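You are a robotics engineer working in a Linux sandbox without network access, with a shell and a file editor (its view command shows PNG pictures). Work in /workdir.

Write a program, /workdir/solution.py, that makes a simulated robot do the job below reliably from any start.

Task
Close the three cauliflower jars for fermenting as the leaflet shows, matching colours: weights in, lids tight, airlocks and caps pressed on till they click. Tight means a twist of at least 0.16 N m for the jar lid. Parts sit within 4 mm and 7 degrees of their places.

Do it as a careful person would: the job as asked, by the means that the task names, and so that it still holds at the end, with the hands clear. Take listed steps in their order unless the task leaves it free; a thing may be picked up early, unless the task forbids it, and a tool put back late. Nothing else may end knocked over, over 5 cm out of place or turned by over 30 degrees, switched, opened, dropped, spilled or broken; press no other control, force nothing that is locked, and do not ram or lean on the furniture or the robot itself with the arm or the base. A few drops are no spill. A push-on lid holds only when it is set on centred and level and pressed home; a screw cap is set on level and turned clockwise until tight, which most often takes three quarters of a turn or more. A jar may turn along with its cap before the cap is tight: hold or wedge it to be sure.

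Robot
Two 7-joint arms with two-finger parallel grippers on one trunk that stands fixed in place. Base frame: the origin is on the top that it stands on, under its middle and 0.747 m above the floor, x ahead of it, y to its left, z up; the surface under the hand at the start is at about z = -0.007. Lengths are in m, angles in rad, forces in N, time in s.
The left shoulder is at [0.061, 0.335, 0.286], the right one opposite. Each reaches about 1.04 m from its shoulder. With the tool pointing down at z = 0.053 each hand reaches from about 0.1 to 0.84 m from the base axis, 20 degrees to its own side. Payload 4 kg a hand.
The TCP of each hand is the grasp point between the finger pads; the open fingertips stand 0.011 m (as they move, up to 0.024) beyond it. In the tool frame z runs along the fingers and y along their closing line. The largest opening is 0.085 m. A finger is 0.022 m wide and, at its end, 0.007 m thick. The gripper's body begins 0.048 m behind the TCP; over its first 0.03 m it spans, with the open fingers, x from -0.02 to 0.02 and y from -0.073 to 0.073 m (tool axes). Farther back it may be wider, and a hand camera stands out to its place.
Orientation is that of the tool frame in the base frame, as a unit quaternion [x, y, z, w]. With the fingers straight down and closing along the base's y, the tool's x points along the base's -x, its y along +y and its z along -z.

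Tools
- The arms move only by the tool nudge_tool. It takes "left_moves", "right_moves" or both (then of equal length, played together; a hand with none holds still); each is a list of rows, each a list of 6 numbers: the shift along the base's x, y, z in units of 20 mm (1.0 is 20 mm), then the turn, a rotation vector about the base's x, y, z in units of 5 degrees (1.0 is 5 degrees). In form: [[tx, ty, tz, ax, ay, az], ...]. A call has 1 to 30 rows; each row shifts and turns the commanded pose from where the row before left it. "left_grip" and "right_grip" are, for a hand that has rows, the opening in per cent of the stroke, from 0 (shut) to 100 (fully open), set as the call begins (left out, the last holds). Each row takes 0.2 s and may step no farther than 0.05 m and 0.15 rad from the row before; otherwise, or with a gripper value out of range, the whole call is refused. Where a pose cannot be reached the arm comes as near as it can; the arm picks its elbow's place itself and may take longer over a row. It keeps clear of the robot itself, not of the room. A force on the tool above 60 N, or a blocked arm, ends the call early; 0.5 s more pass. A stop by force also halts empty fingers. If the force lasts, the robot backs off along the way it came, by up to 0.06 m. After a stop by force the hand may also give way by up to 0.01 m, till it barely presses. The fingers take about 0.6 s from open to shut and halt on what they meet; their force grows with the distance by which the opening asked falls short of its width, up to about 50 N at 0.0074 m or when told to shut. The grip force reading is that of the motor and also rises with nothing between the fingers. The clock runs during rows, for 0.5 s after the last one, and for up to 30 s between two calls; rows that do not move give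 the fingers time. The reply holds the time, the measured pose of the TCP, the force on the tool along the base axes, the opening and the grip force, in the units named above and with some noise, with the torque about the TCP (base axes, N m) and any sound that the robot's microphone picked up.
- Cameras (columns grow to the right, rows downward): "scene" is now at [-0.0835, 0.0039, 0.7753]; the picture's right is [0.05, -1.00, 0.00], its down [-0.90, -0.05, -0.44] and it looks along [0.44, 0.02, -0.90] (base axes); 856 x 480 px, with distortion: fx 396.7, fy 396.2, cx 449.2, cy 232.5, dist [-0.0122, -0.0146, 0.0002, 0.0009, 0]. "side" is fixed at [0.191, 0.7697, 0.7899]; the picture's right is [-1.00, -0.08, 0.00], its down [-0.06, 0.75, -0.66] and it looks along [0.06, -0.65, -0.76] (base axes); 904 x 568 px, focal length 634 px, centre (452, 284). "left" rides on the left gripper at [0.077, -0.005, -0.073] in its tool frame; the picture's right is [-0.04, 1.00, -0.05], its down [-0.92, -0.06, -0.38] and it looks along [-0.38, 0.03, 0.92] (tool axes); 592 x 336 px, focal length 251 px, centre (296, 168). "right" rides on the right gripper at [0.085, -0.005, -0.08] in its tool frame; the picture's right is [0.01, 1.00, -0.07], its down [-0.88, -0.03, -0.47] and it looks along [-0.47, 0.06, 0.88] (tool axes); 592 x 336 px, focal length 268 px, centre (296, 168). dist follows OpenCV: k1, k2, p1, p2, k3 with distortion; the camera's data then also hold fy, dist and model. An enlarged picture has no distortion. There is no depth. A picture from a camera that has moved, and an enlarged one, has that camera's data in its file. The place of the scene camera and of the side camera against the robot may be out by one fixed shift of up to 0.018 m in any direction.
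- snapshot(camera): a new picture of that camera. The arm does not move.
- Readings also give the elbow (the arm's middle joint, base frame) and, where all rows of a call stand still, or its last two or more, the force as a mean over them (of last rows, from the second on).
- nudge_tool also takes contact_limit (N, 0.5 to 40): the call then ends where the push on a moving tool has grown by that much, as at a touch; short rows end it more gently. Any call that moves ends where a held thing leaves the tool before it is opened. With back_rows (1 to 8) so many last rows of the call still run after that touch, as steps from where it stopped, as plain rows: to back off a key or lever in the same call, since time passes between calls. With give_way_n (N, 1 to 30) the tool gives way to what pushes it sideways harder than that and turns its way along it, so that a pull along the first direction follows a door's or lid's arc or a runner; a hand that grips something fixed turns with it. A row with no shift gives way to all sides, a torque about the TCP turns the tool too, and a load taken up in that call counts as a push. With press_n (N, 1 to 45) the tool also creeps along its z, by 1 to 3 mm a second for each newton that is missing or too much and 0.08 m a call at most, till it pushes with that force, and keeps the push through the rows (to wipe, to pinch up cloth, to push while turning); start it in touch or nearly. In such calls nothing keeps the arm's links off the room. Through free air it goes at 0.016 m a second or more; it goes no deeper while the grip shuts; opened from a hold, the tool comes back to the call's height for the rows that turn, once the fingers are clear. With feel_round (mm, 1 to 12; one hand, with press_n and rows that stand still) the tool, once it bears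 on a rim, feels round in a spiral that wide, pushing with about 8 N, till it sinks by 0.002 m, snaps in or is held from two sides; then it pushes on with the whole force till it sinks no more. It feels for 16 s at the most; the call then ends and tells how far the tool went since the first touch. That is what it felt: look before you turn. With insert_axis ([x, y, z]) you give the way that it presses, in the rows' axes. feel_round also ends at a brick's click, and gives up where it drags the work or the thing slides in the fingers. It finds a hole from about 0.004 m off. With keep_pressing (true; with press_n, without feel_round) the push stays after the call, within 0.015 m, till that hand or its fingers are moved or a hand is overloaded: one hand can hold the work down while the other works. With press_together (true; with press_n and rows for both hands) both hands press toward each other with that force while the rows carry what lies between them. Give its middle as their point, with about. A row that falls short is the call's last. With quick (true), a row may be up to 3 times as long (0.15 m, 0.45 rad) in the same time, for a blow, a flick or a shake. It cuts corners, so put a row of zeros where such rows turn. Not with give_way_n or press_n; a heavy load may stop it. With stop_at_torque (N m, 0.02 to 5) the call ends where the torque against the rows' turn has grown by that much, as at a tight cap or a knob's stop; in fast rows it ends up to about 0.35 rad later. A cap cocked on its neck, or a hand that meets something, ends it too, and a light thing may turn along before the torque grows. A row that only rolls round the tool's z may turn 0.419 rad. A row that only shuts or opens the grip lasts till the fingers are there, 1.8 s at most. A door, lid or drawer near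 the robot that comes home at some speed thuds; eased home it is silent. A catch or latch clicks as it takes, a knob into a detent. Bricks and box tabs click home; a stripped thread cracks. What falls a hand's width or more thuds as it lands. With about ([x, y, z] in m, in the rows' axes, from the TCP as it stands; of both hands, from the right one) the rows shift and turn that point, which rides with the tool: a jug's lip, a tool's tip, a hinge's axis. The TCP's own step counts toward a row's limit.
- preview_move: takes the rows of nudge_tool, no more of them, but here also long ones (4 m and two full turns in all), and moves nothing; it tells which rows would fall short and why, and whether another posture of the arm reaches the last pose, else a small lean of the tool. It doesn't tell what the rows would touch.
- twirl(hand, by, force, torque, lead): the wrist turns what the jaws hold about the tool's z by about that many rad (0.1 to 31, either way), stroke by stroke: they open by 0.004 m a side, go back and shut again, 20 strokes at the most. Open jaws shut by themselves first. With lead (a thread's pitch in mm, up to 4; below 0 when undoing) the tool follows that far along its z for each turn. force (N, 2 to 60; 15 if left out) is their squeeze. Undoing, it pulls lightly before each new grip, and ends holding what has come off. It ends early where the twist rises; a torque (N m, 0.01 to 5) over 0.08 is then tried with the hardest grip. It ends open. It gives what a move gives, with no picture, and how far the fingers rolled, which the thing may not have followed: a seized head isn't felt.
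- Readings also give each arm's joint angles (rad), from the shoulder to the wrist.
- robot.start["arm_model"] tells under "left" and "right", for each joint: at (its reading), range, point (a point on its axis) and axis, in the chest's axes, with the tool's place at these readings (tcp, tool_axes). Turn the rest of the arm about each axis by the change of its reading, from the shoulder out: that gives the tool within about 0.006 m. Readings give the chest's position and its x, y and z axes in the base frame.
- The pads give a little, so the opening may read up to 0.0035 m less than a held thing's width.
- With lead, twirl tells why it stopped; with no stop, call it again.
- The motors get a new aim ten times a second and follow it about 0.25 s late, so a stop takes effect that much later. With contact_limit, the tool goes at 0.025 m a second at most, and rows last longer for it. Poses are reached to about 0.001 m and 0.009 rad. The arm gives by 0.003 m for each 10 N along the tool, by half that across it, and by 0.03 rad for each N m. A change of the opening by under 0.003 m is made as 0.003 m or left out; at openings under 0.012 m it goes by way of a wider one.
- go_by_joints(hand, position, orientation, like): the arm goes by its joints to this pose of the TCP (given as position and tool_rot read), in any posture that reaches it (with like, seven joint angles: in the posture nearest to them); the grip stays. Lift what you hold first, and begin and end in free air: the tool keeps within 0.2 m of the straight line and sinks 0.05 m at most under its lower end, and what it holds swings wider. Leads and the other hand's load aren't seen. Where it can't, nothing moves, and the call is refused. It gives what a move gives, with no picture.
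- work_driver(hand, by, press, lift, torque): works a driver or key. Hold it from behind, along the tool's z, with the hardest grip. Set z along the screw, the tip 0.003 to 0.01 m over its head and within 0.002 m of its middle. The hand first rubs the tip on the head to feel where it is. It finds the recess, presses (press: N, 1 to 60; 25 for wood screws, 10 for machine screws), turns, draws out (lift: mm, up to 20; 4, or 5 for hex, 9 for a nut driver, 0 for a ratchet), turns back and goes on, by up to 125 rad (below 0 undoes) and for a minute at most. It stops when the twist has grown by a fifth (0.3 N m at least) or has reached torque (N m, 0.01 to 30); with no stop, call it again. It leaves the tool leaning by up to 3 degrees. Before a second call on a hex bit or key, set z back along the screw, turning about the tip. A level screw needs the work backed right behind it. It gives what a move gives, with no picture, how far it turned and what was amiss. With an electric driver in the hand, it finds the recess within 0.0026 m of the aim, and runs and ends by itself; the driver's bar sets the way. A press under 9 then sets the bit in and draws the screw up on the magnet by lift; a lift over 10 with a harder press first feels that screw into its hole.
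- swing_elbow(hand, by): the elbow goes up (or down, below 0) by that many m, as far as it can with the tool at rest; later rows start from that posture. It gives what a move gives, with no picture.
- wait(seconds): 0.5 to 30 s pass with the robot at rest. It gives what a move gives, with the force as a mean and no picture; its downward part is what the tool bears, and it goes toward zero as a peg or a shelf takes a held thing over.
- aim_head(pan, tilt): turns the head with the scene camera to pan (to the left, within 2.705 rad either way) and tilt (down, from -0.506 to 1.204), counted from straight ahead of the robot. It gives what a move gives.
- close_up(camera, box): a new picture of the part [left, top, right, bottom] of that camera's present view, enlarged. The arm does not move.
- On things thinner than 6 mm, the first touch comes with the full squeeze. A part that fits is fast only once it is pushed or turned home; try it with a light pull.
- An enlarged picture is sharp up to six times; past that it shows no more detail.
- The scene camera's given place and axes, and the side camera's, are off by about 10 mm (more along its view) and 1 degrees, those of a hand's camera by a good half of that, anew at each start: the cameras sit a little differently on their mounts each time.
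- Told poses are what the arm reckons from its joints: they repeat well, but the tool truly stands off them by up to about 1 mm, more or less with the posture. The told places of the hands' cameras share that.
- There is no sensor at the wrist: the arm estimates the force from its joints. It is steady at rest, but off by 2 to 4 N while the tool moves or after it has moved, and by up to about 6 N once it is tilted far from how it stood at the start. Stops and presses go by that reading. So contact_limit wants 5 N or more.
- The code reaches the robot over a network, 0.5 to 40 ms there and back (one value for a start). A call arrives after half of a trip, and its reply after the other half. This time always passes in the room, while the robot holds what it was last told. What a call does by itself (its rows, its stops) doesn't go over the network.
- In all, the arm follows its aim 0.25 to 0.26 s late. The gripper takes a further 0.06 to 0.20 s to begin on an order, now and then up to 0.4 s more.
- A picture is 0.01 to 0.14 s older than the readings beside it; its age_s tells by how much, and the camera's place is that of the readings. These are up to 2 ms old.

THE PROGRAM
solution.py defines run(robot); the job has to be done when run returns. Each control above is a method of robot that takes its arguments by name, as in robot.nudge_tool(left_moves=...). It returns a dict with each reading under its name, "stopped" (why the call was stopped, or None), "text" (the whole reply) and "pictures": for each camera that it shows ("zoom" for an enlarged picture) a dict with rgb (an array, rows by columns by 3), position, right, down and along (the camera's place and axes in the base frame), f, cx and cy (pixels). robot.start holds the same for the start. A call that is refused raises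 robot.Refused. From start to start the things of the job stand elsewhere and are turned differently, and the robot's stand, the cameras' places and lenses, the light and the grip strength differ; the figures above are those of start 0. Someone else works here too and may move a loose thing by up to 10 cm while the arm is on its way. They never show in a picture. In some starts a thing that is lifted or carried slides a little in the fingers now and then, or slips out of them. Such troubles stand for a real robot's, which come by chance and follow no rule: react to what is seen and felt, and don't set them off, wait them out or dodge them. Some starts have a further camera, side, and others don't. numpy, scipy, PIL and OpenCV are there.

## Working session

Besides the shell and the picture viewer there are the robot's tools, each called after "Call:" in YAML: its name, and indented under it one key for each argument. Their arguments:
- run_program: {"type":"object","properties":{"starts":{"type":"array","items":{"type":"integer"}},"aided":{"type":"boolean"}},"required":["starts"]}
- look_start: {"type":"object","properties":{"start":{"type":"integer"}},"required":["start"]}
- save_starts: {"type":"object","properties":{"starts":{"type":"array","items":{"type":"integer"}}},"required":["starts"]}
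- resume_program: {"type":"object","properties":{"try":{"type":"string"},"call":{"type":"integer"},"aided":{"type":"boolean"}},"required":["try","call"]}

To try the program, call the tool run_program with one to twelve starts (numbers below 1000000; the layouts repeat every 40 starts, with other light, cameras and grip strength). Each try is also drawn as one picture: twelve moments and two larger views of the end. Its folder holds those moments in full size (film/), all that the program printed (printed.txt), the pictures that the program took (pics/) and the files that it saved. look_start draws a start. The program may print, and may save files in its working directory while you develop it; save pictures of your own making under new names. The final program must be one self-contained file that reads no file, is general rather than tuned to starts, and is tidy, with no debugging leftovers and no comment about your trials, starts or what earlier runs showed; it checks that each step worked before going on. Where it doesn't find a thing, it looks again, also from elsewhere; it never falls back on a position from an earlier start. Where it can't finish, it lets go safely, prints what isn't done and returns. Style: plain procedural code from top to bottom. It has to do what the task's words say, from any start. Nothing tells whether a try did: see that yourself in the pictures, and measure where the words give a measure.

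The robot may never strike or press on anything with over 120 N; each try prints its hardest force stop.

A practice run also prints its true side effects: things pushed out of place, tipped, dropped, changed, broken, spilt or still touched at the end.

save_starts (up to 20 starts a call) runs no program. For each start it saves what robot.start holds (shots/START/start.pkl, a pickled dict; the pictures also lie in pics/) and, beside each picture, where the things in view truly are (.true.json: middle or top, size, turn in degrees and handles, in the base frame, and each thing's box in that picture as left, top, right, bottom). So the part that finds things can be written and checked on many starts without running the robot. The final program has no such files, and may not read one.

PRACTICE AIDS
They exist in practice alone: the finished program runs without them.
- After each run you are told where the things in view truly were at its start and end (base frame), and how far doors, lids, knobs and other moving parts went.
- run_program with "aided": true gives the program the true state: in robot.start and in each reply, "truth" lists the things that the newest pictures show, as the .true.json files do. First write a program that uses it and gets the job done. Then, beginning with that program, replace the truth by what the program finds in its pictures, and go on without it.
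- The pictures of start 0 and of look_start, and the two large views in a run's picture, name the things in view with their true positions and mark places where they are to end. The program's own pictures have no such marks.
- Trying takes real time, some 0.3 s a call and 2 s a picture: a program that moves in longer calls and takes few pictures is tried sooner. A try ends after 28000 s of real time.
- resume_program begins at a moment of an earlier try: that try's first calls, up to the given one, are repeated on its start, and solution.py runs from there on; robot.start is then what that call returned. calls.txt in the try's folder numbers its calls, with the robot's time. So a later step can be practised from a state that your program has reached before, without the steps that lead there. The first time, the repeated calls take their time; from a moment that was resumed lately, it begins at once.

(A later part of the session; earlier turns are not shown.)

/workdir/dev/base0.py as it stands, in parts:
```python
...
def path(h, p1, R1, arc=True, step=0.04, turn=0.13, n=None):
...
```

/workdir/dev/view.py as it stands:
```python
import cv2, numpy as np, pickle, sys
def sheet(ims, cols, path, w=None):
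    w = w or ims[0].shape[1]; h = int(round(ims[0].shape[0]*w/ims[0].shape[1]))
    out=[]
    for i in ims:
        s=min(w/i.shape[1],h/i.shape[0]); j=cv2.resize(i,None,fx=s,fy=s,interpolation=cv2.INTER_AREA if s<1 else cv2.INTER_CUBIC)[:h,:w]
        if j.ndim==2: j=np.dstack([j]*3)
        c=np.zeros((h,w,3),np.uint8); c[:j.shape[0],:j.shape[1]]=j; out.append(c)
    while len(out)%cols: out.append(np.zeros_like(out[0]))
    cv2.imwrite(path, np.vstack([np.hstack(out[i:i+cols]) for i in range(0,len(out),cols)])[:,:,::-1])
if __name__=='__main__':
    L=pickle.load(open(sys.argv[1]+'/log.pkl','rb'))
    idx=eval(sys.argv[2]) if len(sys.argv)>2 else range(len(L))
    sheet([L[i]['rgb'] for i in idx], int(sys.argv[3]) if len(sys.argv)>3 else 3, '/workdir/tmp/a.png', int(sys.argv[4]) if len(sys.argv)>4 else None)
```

Call:
run_program:
  starts: [4001,12002,20003,28004,36005,44007,52008,60009,68012,76013,84014,92015]

```text
start 4001: the program ran to its end; ended at 1083 s after 555 calls; force stops 0; side effects: none; picture: runs/033_start4001/film.png
truly, at the start (base frame, m): jar holder middle [0.3, -0.002, 0.013], turned 126.0 degrees; turmeric cauliflower jar middle [0.325, 0.201, 0.058], turned 93.0 degrees; pickle weight middle [0.177, -0.359, 0.013], turned 20.0 degrees; beet cauliflower jar middle [0.369, 0.287, 0.058], turned 168.0 degrees; pickle weight middle [0.227, -0.189, 0.013], turned 54.0 degrees; chilli cauliflower jar middle [0.357, 0.417, 0.058], turned -64.0 degrees; pickle weight middle [0.223, -0.277, 0.013], turned 39.0 degrees; jar lid middle [0.285, -0.305, 0.018], turned -135.0 degrees; airlock middle [0.416, -0.196, 0.018], turned 174.0 degrees; airlock cap middle [0.252, 0.293, 0.009], turned 75.0 degrees; jar lid middle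 [0.303, -0.212, 0.018], turned -66.0 degrees; airlock middle [0.402, -0.322, 0.018], turned 133.0 degrees; airlock cap middle [0.238, 0.211, 0.009], turned 0.0 degrees; jar lid middle [0.269, -0.371, 0.018], turned -41.0 degrees; airlock middle [0.368, -0.38, 0.044], turned -97.0 degrees; airlock cap middle [0.252, 0.373, 0.009], turned 14.0 degrees
truly, at the end (base frame, m): jar holder middle [0.3, -0.002, 0.013], turned 126.0 degrees; turmeric cauliflower jar middle [0.351, -0.073, 0.064], turned 126.0 degrees; pickle weight middle [0.248, 0.068, 0.108], turned -31.0 degrees; beet cauliflower jar middle [0.299, -0.003, 0.064], turned 125.0 degrees; pickle weight middle [0.299, -0.003, 0.108], turned 69.0 degrees; chilli cauliflower jar middle [0.248, 0.068, 0.064], turned -144.0 degrees; pickle weight middle [0.35, -0.073, 0.108], turned 52.0 degrees; jar lid middle [0.351, -0.073, 0.12], turned 59.0 degrees; airlock middle [0.351, -0.073, 0.157], turned 167.0 degrees; airlock cap middle [0.351, -0.073, 0.189], turned 66.0 degrees; jar lid middle [0.299, -0.003, 0.12], turned 154.0 degrees; airlock middle [0.299, -0.003, 0.157], turned 173.0 degrees; airlock cap middle [0.299, -0.003, 0.189], turned -8.0 degrees; jar lid middle [0.248, 0.068, 0.12], turned -118.0 degrees; airlock middle [0.248, 0.068, 0.157], turned -15.0 degrees; airlock cap middle [0.248, 0.068, 0.189], turned -39.0 degrees
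purple lid: the lid isn't where it should be.
yellow airlock: it has been moved.
purple airlock: it has been moved.
The yellow jar is closed.
The purple jar is closed.
The red jar is closed.

start 12002: the program ran to its end; ended at 975 s after 494 calls; force stops 0; side effects: none; picture: runs/033_start12002/film.png
truly, at the start (base frame, m): jar holder middle [0.264, 0.118, 0.008], turned 162.0 degrees; turmeric cauliflower jar middle [0.214, 0.532, 0.053], turned -95.0 degrees; pickle weight middle [0.176, 0.332, 0.005], turned -1.0 degrees; beet cauliflower jar middle [0.369, 0.475, 0.053], turned -141.0 degrees; pickle weight middle [0.252, 0.344, 0.008], turned 13.0 degrees; chilli cauliflower jar middle [0.352, 0.331, 0.053], turned 46.0 degrees; pickle weight middle [0.305, 0.557, 0.008], turned 33.0 degrees; jar lid middle [0.328, -0.242, 0.014], turned 25.0 degrees; airlock middle [0.397, -0.117, 0.014], turned 23.0 degrees; airlock cap middle [0.182, -0.159, 0.002], turned -170.0 degrees; jar lid middle [0.339, -0.165, 0.014], turned -7.0 degrees; airlock middle [0.405, -0.186, 0.04], turned -98.0 degrees; airlock cap middle [0.205, -0.25, 0.005], turned 27.0 degrees; jar lid middle [0.334, -0.076, 0.014], turned -26.0 degrees; airlock middle [0.414, -0.253, 0.014], turned 45.0 degrees; airlock cap middle [0.239, -0.069, 0.005], turned 93.0 degrees
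truly, at the end (base frame, m): jar holder middle [0.264, 0.118, 0.008], turned 162.0 degrees; turmeric cauliflower jar middle [0.348, 0.092, 0.059], turned 160.0 degrees; pickle weight middle [0.181, 0.146, 0.103], turned -157.0 degrees; beet cauliflower jar middle [0.265, 0.118, 0.059], turned 160.0 degrees; pickle weight middle [0.347, 0.091, 0.103], turned -35.0 degrees; chilli cauliflower jar middle [0.18, 0.145, 0.059], turned 161.0 degrees; pickle weight middle [0.265, 0.118, 0.103], turned -52.0 degrees; jar lid middle [0.348, 0.092, 0.115], turned -128.0 degrees; airlock middle [0.348, 0.092, 0.152], turned -154.0 degrees; airlock cap middle [0.348, 0.092, 0.184], turned 167.0 degrees; jar lid middle [0.265, 0.118, 0.115], turned -139.0 degrees; airlock middle [0.265, 0.118, 0.152], turned -70.0 degrees; airlock cap middle [0.265, 0.118, 0.184], turned 54.0 degrees; jar lid middle [0.18, 0.145, 0.115], turned -157.0 degrees; airlock middle [0.18, 0.145, 0.152], turned -142.0 degrees; airlock cap middle [0.18, 0.145, 0.184], turned 120.0 degrees
The yellow jar is closed.
The purple jar is closed.
The red jar is closed.

start 20003: the program ran to its end; ended at 1194 s after 619 calls; force stops 0; side effects: none; picture: runs/033_start20003/film.png
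truly, at the start (base frame, m): jar holder middle [0.318, 0.031, 0.009], turned -100.0 degrees; turmeric cauliflower jar middle [0.39, 0.329, 0.054], turned -24.0 degrees; pickle weight middle [0.259, 0.383, 0.009], turned 176.0 degrees; beet cauliflower jar middle [0.431, 0.431, 0.054], turned 100.0 degrees; pickle weight middle [0.199, -0.355, 0.009], turned -108.0 degrees; chilli cauliflower jar middle [0.34, 0.221, 0.054], turned 103.0 degrees; pickle weight middle [0.236, 0.189, 0.005], turned 69.0 degrees; jar lid middle [0.287, -0.185, 0.015], turned -43.0 degrees; airlock middle [0.376, -0.163, 0.016], turned 54.0 degrees; airlock cap middle [0.229, 0.305, 0.006], turned 8.0 degrees; jar lid middle [0.284, -0.383, 0.015], turned -32.0 degrees; airlock middle [0.358, -0.262, 0.014], turned -84.0 degrees; airlock cap middle [0.175, -0.281, 0.006], turned -19.0 degrees; jar lid middle [0.295, -0.298, 0.015], turned -49.0 degrees; airlock middle [0.37, -0.375, 0.041], turned -91.0 degrees; airlock cap middle [0.204, -0.209, 0.006], turned 14.0 degrees
truly, at the end (base frame, m): jar holder middle [0.318, 0.031, 0.009], turned -100.0 degrees; turmeric cauliflower jar middle [0.333, 0.117, 0.06], turned -101.0 degrees; pickle weight middle [0.303, -0.055, 0.104], turned 116.0 degrees; beet cauliflower jar middle [0.318, 0.032, 0.06], turned -12.0 degrees; pickle weight middle [0.333, 0.116, 0.104], turned -168.0 degrees; chilli cauliflower jar middle [0.302, -0.056, 0.06], turned 78.0 degrees; pickle weight middle [0.319, 0.033, 0.104], turned 95.0 degrees; jar lid middle [0.333, 0.117, 0.116], turned 172.0 degrees; airlock middle [0.333, 0.117, 0.153], turned 95.0 degrees; airlock cap middle [0.333, 0.117, 0.185], turned -163.0 degrees; jar lid middle [0.318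, 0.032, 0.116], turned -134.0 degrees; airlock middle [0.318, 0.032, 0.153], turned -141.0 degrees; airlock cap middle [0.318, 0.032, 0.185], turned 15.0 degrees; jar lid middle [0.302, -0.056, 0.116], turned 165.0 degrees; airlock middle [0.302, -0.056, 0.153], turned -33.0 degrees; airlock cap middle [0.302, -0.056, 0.185], turned 8.0 degrees
yellow airlock: the airlock isn't where it should be.
yellow airlock: it has been moved.
yellow cap: stopped in row 10 (left hand): the held thing left the tool; the commanded pose is now the measured one.
The yellow jar is closed.
The purple jar is closed.
The red jar is closed.

start 28004: the program ran to its end; ended at 926 s after 470 calls; force stops 0; side effects: none; picture: runs/033_start28004/film.png
truly, at the start (base frame, m): jar holder middle [0.306, 0.057, 0.015], turned 176.0 degrees; turmeric cauliflower jar middle [0.259, 0.261, 0.06], turned 144.0 degrees; pickle weight middle [0.28, 0.448, 0.015], turned 104.0 degrees; beet cauliflower jar middle [0.31, 0.357, 0.06], turned 8.0 degrees; pickle weight middle [0.236, -0.3, 0.015], turned 60.0 degrees; chilli cauliflower jar middle [0.347, 0.451, 0.06], turned 34.0 degrees; pickle weight middle [0.211, -0.156, 0.015], turned -87.0 degrees; jar lid middle [0.351, -0.366, 0.02], turned -59.0 degrees; airlock middle [0.405, -0.147, 0.02], turned 113.0 degrees; airlock cap middle [0.196, 0.23, 0.011], turned 51.0 degrees; jar lid middle [0.333, -0.169, 0.02], turned 108.0 degrees; airlock middle [0.439, -0.229, 0.02], turned -141.0 degrees; airlock cap middle [0.22, 0.428, 0.011], turned 10.0 degrees; jar lid middle [0.338, -0.243, 0.02], turned -151.0 degrees; airlock middle [0.428, -0.307, 0.02], turned -146.0 degrees; airlock cap middle [0.262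, -0.371, 0.011], turned 136.0 degrees
truly, at the end (base frame, m): jar holder middle [0.306, 0.057, 0.015], turned 176.0 degrees; turmeric cauliflower jar middle [0.393, 0.051, 0.066], turned 175.0 degrees; pickle weight middle [0.393, 0.051, 0.11], turned 31.0 degrees; beet cauliflower jar middle [0.305, 0.058, 0.066], turned -96.0 degrees; pickle weight middle [0.306, 0.057, 0.11], turned 99.0 degrees; chilli cauliflower jar middle [0.218, 0.064, 0.066], turned -5.0 degrees; pickle weight middle [0.216, 0.064, 0.11], turned -71.0 degrees; jar lid middle [0.393, 0.051, 0.122], turned -177.0 degrees; airlock middle [0.393, 0.051, 0.159], turned -145.0 degrees; airlock cap middle [0.393, 0.051, 0.191], turned 25.0 degrees; jar lid middle [0.305, 0.058, 0.122], turned -56.0 degrees; airlock middle [0.305, 0.058, 0.159], turned -129.0 degrees; airlock cap middle [0.305, 0.058, 0.191], turned -86.0 degrees; jar lid middle [0.217, 0.064, 0.122], turned 90.0 degrees; airlock middle [0.217, 0.064, 0.159], turned -127.0 degrees; airlock cap middle [0.217, 0.064, 0.191], turned -161.0 degrees
The yellow jar is closed.
The purple jar is closed.
The red jar is closed.

start 36005: the program ran to its end; ended at 939 s after 476 calls; force stops 0; side effects: none; picture: runs/033_start36005/film.png
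truly, at the start (base frame, m): jar holder middle [0.286, 0.03, 0.014], turned -162.0 degrees; turmeric cauliflower jar middle [0.271, 0.403, 0.059], turned 47.0 degrees; pickle weight middle [0.195, 0.208, 0.006], turned 12.0 degrees; beet cauliflower jar middle [0.402, 0.403, 0.059], turned 69.0 degrees; pickle weight middle [0.244, -0.361, 0.014], turned 144.0 degrees; chilli cauliflower jar middle [0.382, 0.295, 0.059], turned -134.0 degrees; pickle weight middle [0.251, 0.282, 0.014], turned -128.0 degrees; jar lid middle [0.352, -0.362, 0.02], turned 144.0 degrees; airlock middle [0.438, -0.331, 0.02], turned -93.0 degrees; airlock cap middle [0.291, -0.176, 0.011], turned 113.0 degrees; jar lid middle [0.44, -0.143, 0.017], turned -14.0 degrees; airlock middle [0.51, -0.312, 0.012], turned -29.0 degrees; airlock cap middle [0.31, 0.254, 0.011], turned -130.0 degrees; jar lid middle [0.344, -0.29, 0.02], turned -101.0 degrees; airlock middle [0.399, -0.202, 0.02], turned 164.0 degrees; airlock cap middle [0.347, -0.182, 0.011], turned -125.0 degrees
truly, at the end (base frame, m): jar holder middle [0.286, 0.03, 0.014], turned -163.0 degrees; turmeric cauliflower jar middle [0.37, 0.057, 0.065], turned 17.0 degrees; pickle weight middle [0.285, 0.029, 0.109], turned -14.0 degrees; beet cauliflower jar middle [0.285, 0.03, 0.065], turned 17.0 degrees; pickle weight middle [0.202, 0.004, 0.109], turned -154.0 degrees; chilli cauliflower jar middle [0.203, 0.003, 0.065], turned -164.0 degrees; pickle weight middle [0.369, 0.056, 0.109], turned -158.0 degrees; jar lid middle [0.37, 0.057, 0.121], turned 4.0 degrees; airlock middle [0.37, 0.057, 0.158], turned -144.0 degrees; airlock cap middle [0.37, 0.057, 0.19], turned 131.0 degrees; jar lid middle [0.285, 0.03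, 0.121], turned -178.0 degrees; airlock middle [0.285, 0.03, 0.158], turned 29.0 degrees; airlock cap middle [0.285, 0.03, 0.19], turned -157.0 degrees; jar lid middle [0.203, 0.003, 0.121], turned 163.0 degrees; airlock middle [0.203, 0.003, 0.158], turned -111.0 degrees; airlock cap middle [0.203, 0.003, 0.19], turned -84.0 degrees
The yellow jar is closed.
The purple jar is closed.
The red jar is closed.

start 44007: the program ran to its end; ended at 840 s after 429 calls; force stops 0; side effects: none; picture: runs/033_start44007/film.png
truly, at the start (base frame, m): jar holder middle [0.332, 0.04, 0.015], turned -8.0 degrees; turmeric cauliflower jar middle [0.44, 0.461, 0.06], turned 162.0 degrees; pickle weight middle [0.353, 0.497, 0.015], turned 74.0 degrees; beet cauliflower jar middle [0.415, 0.269, 0.06], turned -131.0 degrees; pickle weight middle [0.273, 0.361, 0.015], turned -21.0 degrees; chilli cauliflower jar middle [0.412, 0.375, 0.06], turned -161.0 degrees; pickle weight middle [0.32, 0.289, 0.015], turned 1.0 degrees; jar lid middle [0.329, -0.303, 0.02], turned 46.0 degrees; airlock middle [0.468, -0.058, 0.012], turned 88.0 degrees; airlock cap middle [0.288, -0.102, 0.011], turned -36.0 degrees; jar lid middle [0.331, -0.211, 0.02], turned 117.0 degrees; airlock middle [0.421, -0.262, 0.026], turned -130.0 degrees; airlock cap middle [0.262, -0.166, 0.011], turned -86.0 degrees; jar lid middle [0.371, -0.154, 0.02], turned 134.0 degrees; airlock middle [0.425, -0.32, 0.046], turned -98.0 degrees; airlock cap middle [0.248, -0.253, 0.011], turned 162.0 degrees
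truly, at the end (base frame, m): jar holder middle [0.333, 0.04, 0.015], turned -8.0 degrees; turmeric cauliflower jar middle [0.246, 0.052, 0.066], turned 81.0 degrees; pickle weight middle [0.419, 0.026, 0.11], turned -1.0 degrees; beet cauliflower jar middle [0.332, 0.04, 0.066], turned 171.0 degrees; pickle weight middle [0.333, 0.041, 0.11], turned -76.0 degrees; chilli cauliflower jar middle [0.419, 0.027, 0.066], turned 170.0 degrees; pickle weight middle [0.246, 0.053, 0.11], turned -58.0 degrees; jar lid middle [0.246, 0.052, 0.122], turned -74.0 degrees; airlock middle [0.246, 0.052, 0.159], turned 70.0 degrees; airlock cap middle [0.246, 0.052, 0.191], turned -22.0 degrees; jar lid middle [0.332, 0.04, 0.122], turned -28.0 degrees; airlock middle [0.332, 0.04, 0.159], turned -132.0 degrees; airlock cap middle [0.332, 0.04, 0.191], turned -70.0 degrees; jar lid middle [0.419, 0.027, 0.122], turned -34.0 degrees; airlock middle [0.419, 0.027, 0.159], turned -61.0 degrees; airlock cap middle [0.419, 0.027, 0.191], turned -161.0 degrees
The yellow jar is closed.
The purple jar is closed.
The red jar is closed.

start 52008: the program ran to its end; ended at 1021 s after 527 calls; force stops 0; side effects: none; picture: runs/033_start52008/film.png
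truly, at the start (base frame, m): jar holder middle [0.279, -0.021, 0.01], turned 144.0 degrees; turmeric cauliflower jar middle [0.338, 0.295, 0.055], turned -68.0 degrees; pickle weight middle [0.309, -0.213, 0.01], turned 37.0 degrees; beet cauliflower jar middle [0.328, 0.39, 0.055], turned 65.0 degrees; pickle weight middle [0.194, 0.3, 0.01], turned 145.0 degrees; chilli cauliflower jar middle [0.381, 0.208, 0.055], turned 108.0 degrees; pickle weight middle [0.228, 0.354, 0.01], turned 152.0 degrees; jar lid middle [0.389, -0.372, 0.016], turned 165.0 degrees; airlock middle [0.446, -0.236, 0.016], turned -126.0 degrees; airlock cap middle [0.305, -0.289, 0.007], turned 145.0 degrees; jar lid middle [0.387, -0.289, 0.016], turned 156.0 degrees; airlock middle [0.564, -0.322, 0.008], turned 170.0 degrees; airlock cap middle [0.287, -0.35, 0.007], turned -171.0 degrees; jar lid middle [0.369, -0.191, 0.016], turned -117.0 degrees; airlock middle [0.478, -0.367, 0.016], turned -115.0 degrees; airlock cap middle [0.287, 0.207, 0.007], turned -156.0 degrees
truly, at the end (base frame, m): jar holder middle [0.279, -0.021, 0.01], turned 144.0 degrees; turmeric cauliflower jar middle [0.35, -0.072, 0.061], turned -127.0 degrees; pickle weight middle [0.209, 0.032, 0.105], turned 69.0 degrees; beet cauliflower jar middle [0.279, -0.02, 0.061], turned 52.0 degrees; pickle weight middle [0.28, -0.02, 0.105], turned 106.0 degrees; chilli cauliflower jar middle [0.208, 0.032, 0.061], turned 53.0 degrees; pickle weight middle [0.35, -0.071, 0.105], turned 47.0 degrees; jar lid middle [0.35, -0.072, 0.117], turned 39.0 degrees; airlock middle [0.35, -0.072, 0.154], turned -112.0 degrees; airlock cap middle [0.35, -0.072, 0.186], turned 153.0 degrees; jar lid middle [0.279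, -0.02, 0.117], turned 28.0 degrees; airlock middle [0.279, -0.02, 0.154], turned 131.0 degrees; airlock cap middle [0.279, -0.02, 0.186], turned -94.0 degrees; jar lid middle [0.208, 0.032, 0.117], turned -176.0 degrees; airlock middle [0.208, 0.032, 0.154], turned -157.0 degrees; airlock cap middle [0.208, 0.032, 0.186], turned -169.0 degrees
yellow airlock: it has been moved.
The yellow jar is closed.
The purple jar is closed.
The red jar is closed.

start 60009: the program ran to its end; ended at 971 s after 509 calls; force stops 0; side effects: none; picture: runs/033_start60009/film.png
truly, at the start (base frame, m): jar holder middle [0.341, 0.006, 0.012], turned -30.0 degrees; turmeric cauliflower jar middle [0.414, 0.245, 0.057], turned 149.0 degrees; pickle weight middle [0.211, -0.403, 0.012], turned -92.0 degrees; beet cauliflower jar middle [0.395, 0.154, 0.057], turned -109.0 degrees; pickle weight middle [0.33, 0.237, 0.012], turned -56.0 degrees; chilli cauliflower jar middle [0.462, 0.312, 0.057], turned 161.0 degrees; pickle weight middle [0.32, 0.135, 0.012], turned 102.0 degrees; jar lid middle [0.422, -0.326, 0.017], turned 146.0 degrees; airlock middle [0.449, -0.202, 0.009], turned -18.0 degrees; airlock cap middle [0.369, 0.297, 0.008], turned -19.0 degrees; jar lid middle [0.294, -0.359, 0.017], turned -26.0 degrees; airlock middle [0.25, -0.169, 0.009], turned 108.0 degrees; airlock cap middle [0.238, -0.284, 0.008], turned 97.0 degrees; jar lid middle [0.327, -0.281, 0.017], turned -43.0 degrees; airlock middle [0.388, -0.423, 0.017], turned 90.0 degrees; airlock cap middle [0.211, -0.249, 0.008], turned -108.0 degrees
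truly, at the end (base frame, m): jar holder middle [0.341, 0.006, 0.012], turned -30.0 degrees; turmeric cauliflower jar middle [0.264, 0.051, 0.063], turned 58.0 degrees; pickle weight middle [0.417, -0.039, 0.107], turned -58.0 degrees; beet cauliflower jar middle [0.341, 0.007, 0.063], turned -121.0 degrees; pickle weight middle [0.341, 0.008, 0.107], turned -92.0 degrees; chilli cauliflower jar middle [0.417, -0.038, 0.063], turned 150.0 degrees; pickle weight middle [0.265, 0.052, 0.107], turned 70.0 degrees; jar lid middle [0.264, 0.051, 0.118], turned -21.0 degrees; airlock middle [0.264, 0.051, 0.156], turned -143.0 degrees; airlock cap middle [0.264, 0.051, 0.188], turned -68.0 degrees; jar lid middle [0.341, 0.007, 0.118], turned -123.0 degrees; airlock middle [0.341, 0.007, 0.156], turned -147.0 degrees; airlock cap middle [0.341, 0.007, 0.188], turned -180.0 degrees; jar lid middle [0.417, -0.038, 0.118], turned 174.0 degrees; airlock middle [0.417, -0.038, 0.156], turned -132.0 degrees; airlock cap middle [0.417, -0.038, 0.188], turned -70.0 degrees
red weight: the weight isn't where it should be.
The yellow jar is closed.
The purple jar is closed.
The red jar is closed.

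start 68012: the program ran to its end; ended at 991 s after 513 calls; force stops 0; side effects: none; picture: runs/033_start68012/film.png
truly, at the start (base frame, m): jar holder middle [0.291, 0.077, 0.017], turned -4.0 degrees; turmeric cauliflower jar middle [0.325, 0.327, 0.062], turned 117.0 degrees; pickle weight middle [0.184, 0.367, 0.017], turned 178.0 degrees; beet cauliflower jar middle [0.357, 0.217, 0.062], turned 135.0 degrees; pickle weight middle [0.39, -0.209, 0.017], turned -89.0 degrees; chilli cauliflower jar middle [0.223, 0.432, 0.062], turned -72.0 degrees; pickle weight middle [0.191, 0.311, 0.017], turned 40.0 degrees; jar lid middle [0.327, -0.189, 0.022], turned 160.0 degrees; airlock middle [0.252, -0.194, 0.022], turned 23.0 degrees; airlock cap middle [0.262, 0.292, 0.013], turned 161.0 degrees; jar lid middle [0.32, -0.263, 0.022], turned 20.0 degrees; airlock middle [0.444, -0.288, 0.022], turned -37.0 degrees; airlock cap middle [0.279, -0.372, 0.013], turned 93.0 degrees; jar lid middle [0.35, -0.346, 0.022], turned -156.0 degrees; airlock middle [0.25, -0.309, 0.022], turned -26.0 degrees; airlock cap middle [0.211, -0.103, 0.005], turned 119.0 degrees
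truly, at the end (base frame, m): jar holder middle [0.291, 0.077, 0.017], turned -4.0 degrees; turmeric cauliflower jar middle [0.203, 0.084, 0.068], turned 86.0 degrees; pickle weight middle [0.203, 0.085, 0.112], turned 149.0 degrees; beet cauliflower jar middle [0.291, 0.077, 0.068], turned 85.0 degrees; pickle weight middle [0.29, 0.077, 0.112], turned -47.0 degrees; chilli cauliflower jar middle [0.379, 0.071, 0.068], turned -95.0 degrees; pickle weight middle [0.378, 0.072, 0.112], turned -86.0 degrees; jar lid middle [0.203, 0.084, 0.124], turned 21.0 degrees; airlock middle [0.203, 0.084, 0.161], turned -172.0 degrees; airlock cap middle [0.203, 0.084, 0.193], turned 111.0 degrees; jar lid middle [0.291, 0.077, 0.124], turned -74.0 degrees; airlock middle [0.291, 0.077, 0.161], turned -127.0 degrees; airlock cap middle [0.291, 0.077, 0.193], turned 111.0 degrees; jar lid middle [0.379, 0.071, 0.124], turned 86.0 degrees; airlock middle [0.379, 0.071, 0.161], turned -150.0 degrees; airlock cap middle [0.379, 0.071, 0.193], turned 115.0 degrees
yellow weight: the fingers have missed it.
The yellow jar is closed.
The purple jar is closed.
The red jar is closed.

start 76013: the program ran to its end; ended at 916 s after 466 calls; force stops 0; side effects: none; picture: runs/033_start76013/film.png
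truly, at the start (base frame, m): jar holder middle [0.3, 0.053, 0.012], turned -85.0 degrees; turmeric cauliflower jar middle [0.363, 0.365, 0.057], turned -30.0 degrees; pickle weight middle [0.174, 0.482, 0.004], turned 12.0 degrees; beet cauliflower jar middle [0.358, 0.472, 0.057], turned 82.0 degrees; pickle weight middle [0.266, 0.375, 0.012], turned -4.0 degrees; chilli cauliflower jar middle [0.37, 0.258, 0.057], turned 71.0 degrees; pickle weight middle [0.232, 0.313, 0.012], turned 149.0 degrees; jar lid middle [0.353, -0.305, 0.017], turned -130.0 degrees; airlock middle [0.214, -0.075, 0.009], turned -163.0 degrees; airlock cap middle [0.228, -0.17, 0.008], turned 67.0 degrees; jar lid middle [0.335, -0.22, 0.017], turned 82.0 degrees; airlock middle [0.517, 0.044, 0.009], turned 56.0 degrees; airlock cap middle [0.259, -0.214, 0.008], turned 51.0 degrees; jar lid middle [0.406, -0.173, 0.017], turned -179.0 degrees; airlock middle [0.51, -0.298, 0.009], turned 150.0 degrees; airlock cap middle [0.297, -0.15, 0.008], turned -18.0 degrees
truly, at the end (base frame, m): jar holder middle [0.3, 0.053, 0.012], turned -85.0 degrees; turmeric cauliflower jar middle [0.292, 0.141, 0.063], turned -86.0 degrees; pickle weight middle [0.306, -0.033, 0.107], turned -96.0 degrees; beet cauliflower jar middle [0.3, 0.053, 0.063], turned 3.0 degrees; pickle weight middle [0.292, 0.142, 0.107], turned -48.0 degrees; chilli cauliflower jar middle [0.307, -0.034, 0.063], turned 4.0 degrees; pickle weight middle [0.3, 0.052, 0.107], turned 109.0 degrees; jar lid middle [0.292, 0.141, 0.118], turned 121.0 degrees; airlock middle [0.292, 0.141, 0.156], turned -129.0 degrees; airlock cap middle [0.292, 0.141, 0.188], turned 28.0 degrees; jar lid middle [0.3, 0.053, 0.118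], turned -50.0 degrees; airlock middle [0.3, 0.053, 0.156], turned -41.0 degrees; airlock cap middle [0.3, 0.053, 0.188], turned 79.0 degrees; jar lid middle [0.307, -0.034, 0.118], turned 116.0 degrees; airlock middle [0.307, -0.034, 0.156], turned 129.0 degrees; airlock cap middle [0.307, -0.034, 0.188], turned -13.0 degrees
The yellow jar is closed.
The purple jar is closed.
The red jar is closed.

start 84014: the program ran to its end; ended at 1153 s after 579 calls; force stops 0; side effects: none; picture: runs/033_start84014/film.png
truly, at the start (base frame, m): jar holder middle [0.243, 0.009, 0.015], turned 170.0 degrees; turmeric cauliflower jar middle [0.314, 0.295, 0.06], turned -96.0 degrees; pickle weight middle [0.137, -0.168, 0.015], turned -98.0 degrees; beet cauliflower jar middle [0.28, 0.181, 0.06], turned -139.0 degrees; pickle weight middle [0.18, 0.351, 0.015], turned 173.0 degrees; chilli cauliflower jar middle [0.281, 0.397, 0.06], turned 27.0 degrees; pickle weight middle [0.161, -0.294, 0.015], turned 172.0 degrees; jar lid middle [0.268, -0.192, 0.02], turned 174.0 degrees; airlock middle [0.317, -0.271, 0.02], turned -31.0 degrees; airlock cap middle [0.188, 0.407, 0.011], turned 151.0 degrees; jar lid middle [0.235, -0.364, 0.02], turned 62.0 degrees; airlock middle [0.358, -0.143, 0.017], turned 28.0 degrees; airlock cap middle [0.168, -0.35, 0.011], turned 136.0 degrees; jar lid middle [0.237, -0.269, 0.02], turned -8.0 degrees; airlock middle [0.415, -0.334, 0.012], turned -170.0 degrees; airlock cap middle [0.197, 0.293, 0.011], turned 80.0 degrees
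truly, at the end (base frame, m): jar holder middle [0.243, 0.01, 0.015], turned 170.0 degrees; turmeric cauliflower jar middle [0.33, -0.005, 0.066], turned -101.0 degrees; pickle weight middle [0.156, 0.025, 0.11], turned -127.0 degrees; beet cauliflower jar middle [0.244, 0.009, 0.066], turned -100.0 degrees; pickle weight middle [0.329, -0.005, 0.11], turned 115.0 degrees; chilli cauliflower jar middle [0.157, 0.025, 0.066], turned -12.0 degrees; pickle weight middle [0.245, 0.01, 0.11], turned 94.0 degrees; jar lid middle [0.33, -0.005, 0.122], turned 4.0 degrees; airlock middle [0.33, -0.005, 0.159], turned -134.0 degrees; airlock cap middle [0.33, -0.005, 0.191], turned 164.0 degrees; jar lid middle [0.244, 0.009, 0.122], turned -15.0 degrees; airlock middle [0.244, 0.009, 0.159], turned -137.0 degrees; airlock cap middle [0.244, 0.009, 0.191], turned 103.0 degrees; jar lid middle [0.157, 0.025, 0.122], turned -109.0 degrees; airlock middle [0.157, 0.025, 0.159], turned 70.0 degrees; airlock cap middle [0.157, 0.025, 0.191], turned 160.0 degrees
red weight: stopped (right hand): the held thing left the tool; the commanded pose is now the measured one.
The yellow jar is closed.
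The purple jar is closed.
The red jar is closed.

start 92015: the program ran to its end; ended at 1078 s after 546 calls; force stops 0; side effects: none; picture: runs/033_start92015/film.png
truly, at the start (base frame, m): jar holder middle [0.235, 0.005, 0.009], turned -3.0 degrees; turmeric cauliflower jar middle [0.293, 0.307, 0.054], turned -173.0 degrees; pickle weight middle [0.249, 0.358, 0.009], turned -133.0 degrees; beet cauliflower jar middle [0.307, 0.206, 0.054], turned 4.0 degrees; pickle weight middle [0.153, -0.28, 0.009], turned 74.0 degrees; chilli cauliflower jar middle [0.374, 0.366, 0.05], turned 177.0 degrees; pickle weight middle [0.154, 0.239, 0.009], turned 83.0 degrees; jar lid middle [0.283, -0.274, 0.014], turned -30.0 degrees; airlock middle [0.358, -0.333, 0.014], turned -97.0 degrees; airlock cap middle [0.161, -0.218, 0.005], turned -180.0 degrees; jar lid middle [0.357, -0.129, 0.006], turned -79.0 degrees; airlock middle [0.239, -0.194, 0.014], turned -143.0 degrees; airlock cap middle [0.149, -0.384, 0.005], turned -58.0 degrees; jar lid middle [0.237, -0.384, 0.014], turned 113.0 degrees; airlock middle [0.345, -0.376, 0.04], turned -176.0 degrees; airlock cap middle [0.181, 0.286, 0.005], turned -171.0 degrees
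truly, at the end (base frame, m): jar holder middle [0.235, 0.005, 0.009], turned -3.0 degrees; turmeric cauliflower jar middle [0.146, 0.01, 0.06], turned 177.0 degrees; pickle weight middle [0.322, 0.0, 0.104], turned 177.0 degrees; beet cauliflower jar middle [0.234, 0.005, 0.06], turned -4.0 degrees; pickle weight middle [0.234, 0.006, 0.104], turned 48.0 degrees; chilli cauliflower jar middle [0.322, 0.0, 0.06], turned 176.0 degrees; pickle weight middle [0.146, 0.01, 0.104], turned 149.0 degrees; jar lid middle [0.146, 0.01, 0.116], turned -123.0 degrees; airlock middle [0.146, 0.01, 0.153], turned 144.0 degrees; airlock cap middle [0.146, 0.01, 0.185], turned 155.0 degrees; jar lid middle [0.234, 0.005, 0.116], turned -160.0 degrees; airlock middle [0.234, 0.005, 0.153], turned -141.0 degrees; airlock cap middle [0.234, 0.005, 0.185], turned -38.0 degrees; jar lid middle [0.322, 0.0, 0.116], turned 18.0 degrees; airlock middle [0.322, 0.0, 0.153], turned -110.0 degrees; airlock cap middle [0.322, 0.0, 0.185], turned -174.0 degrees
purple lid: the lid isn't where it should be.
The yellow jar is closed.
The purple jar is closed.
The red jar is closed.
```

```bash
cd /workdir && cmp solution.py tmp/final_031.py && echo "final file unchanged" && grep -cE "truth|pickle|open\(|harness" solution.py; grep -E "^(import|from) " solution.py | tr '\n' ';'; python3 - <<'E'
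import sys; sys.path.insert(0,'/workdir/dev')
from off import *
sheet([cv2.imread(sorted(glob.glob(r+'/film/*'))[11])[70:310,170:490,::-1] for r in sorted(glob.glob('runs/033_*'))],4,'tmp/a.png',360)
E
cat runs/03[013]_*/printed.txt | grep -v "is closed" | sed 's/^[a-z]* [a-z]*: //; s/the [a-z]* isn/isn/; s/^stopped.*: the held/held/' | sort | uniq -c
```

```text
final file unchanged
0
import functools;import itertools;import re;import cv2;import numpy as np;from scipy.optimize import least_squares, linear_sum_assignment;from scipy.spatial.transform import Rotation;      2 held thing left the tool; the commanded pose is now the measured one.
      5 isn't where it should be.
      7 it has been moved.
      1 the fingers have missed it.
      1 there is no room for the fingers.
```

View /workdir/tmp/a.png

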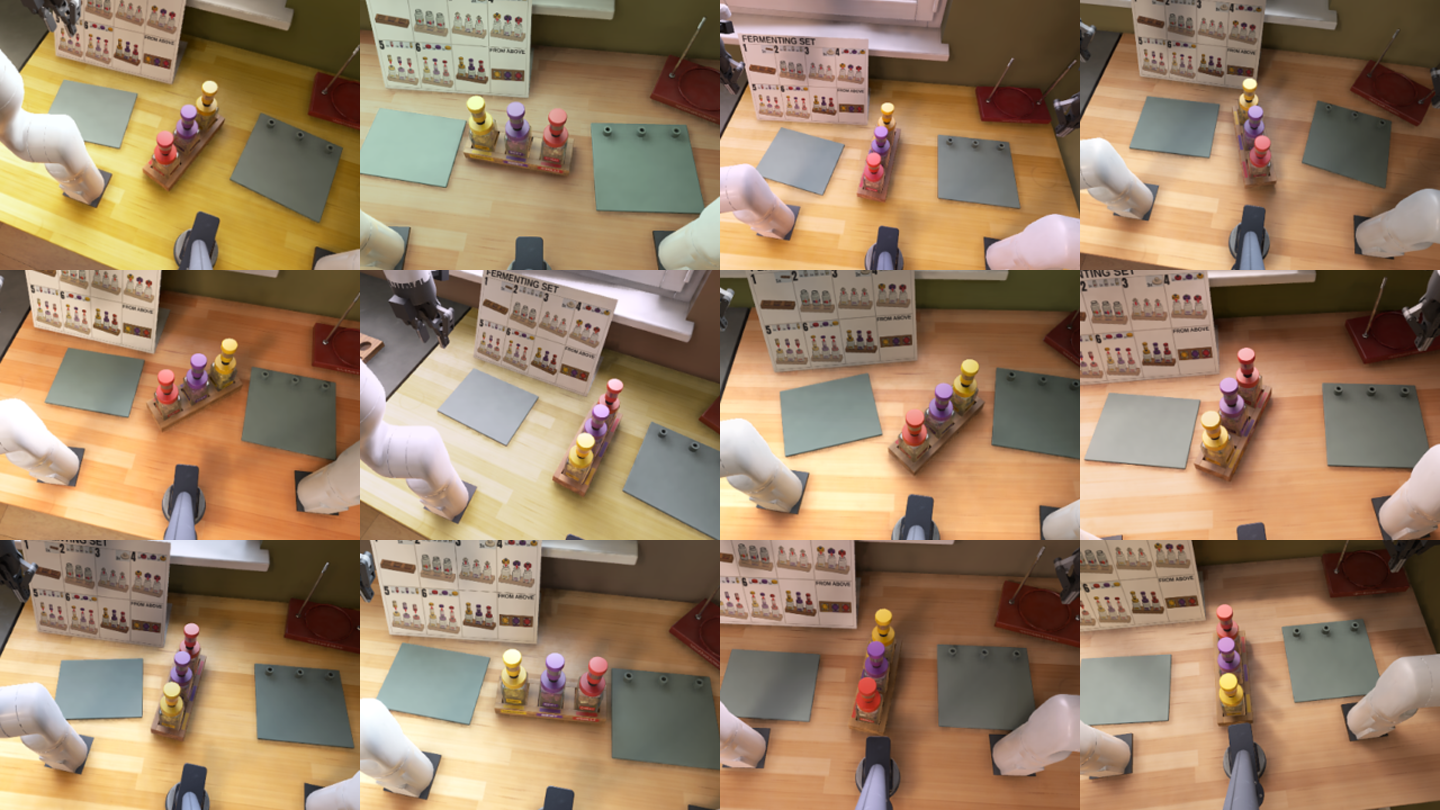

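```bash
cd /workdir && cmp solution.py tmp/final_031.py && echo identical && python3 -m py_compile solution.py && echo compiles && wc -l solution.py && grep -nE "truth|pickle|open\(|np\.load|imread|imwrite" solution.py; grep -nE "^(import|from) " solution.py
```

```text
identical
compiles
1737 solution.py
7:import functools
8:import itertools
9:import re
11:import cv2
12:import numpy as np
13:from scipy.optimize import least_squares, linear_sum_assignment
14:from scipy.spatial.transform import Rotation
```

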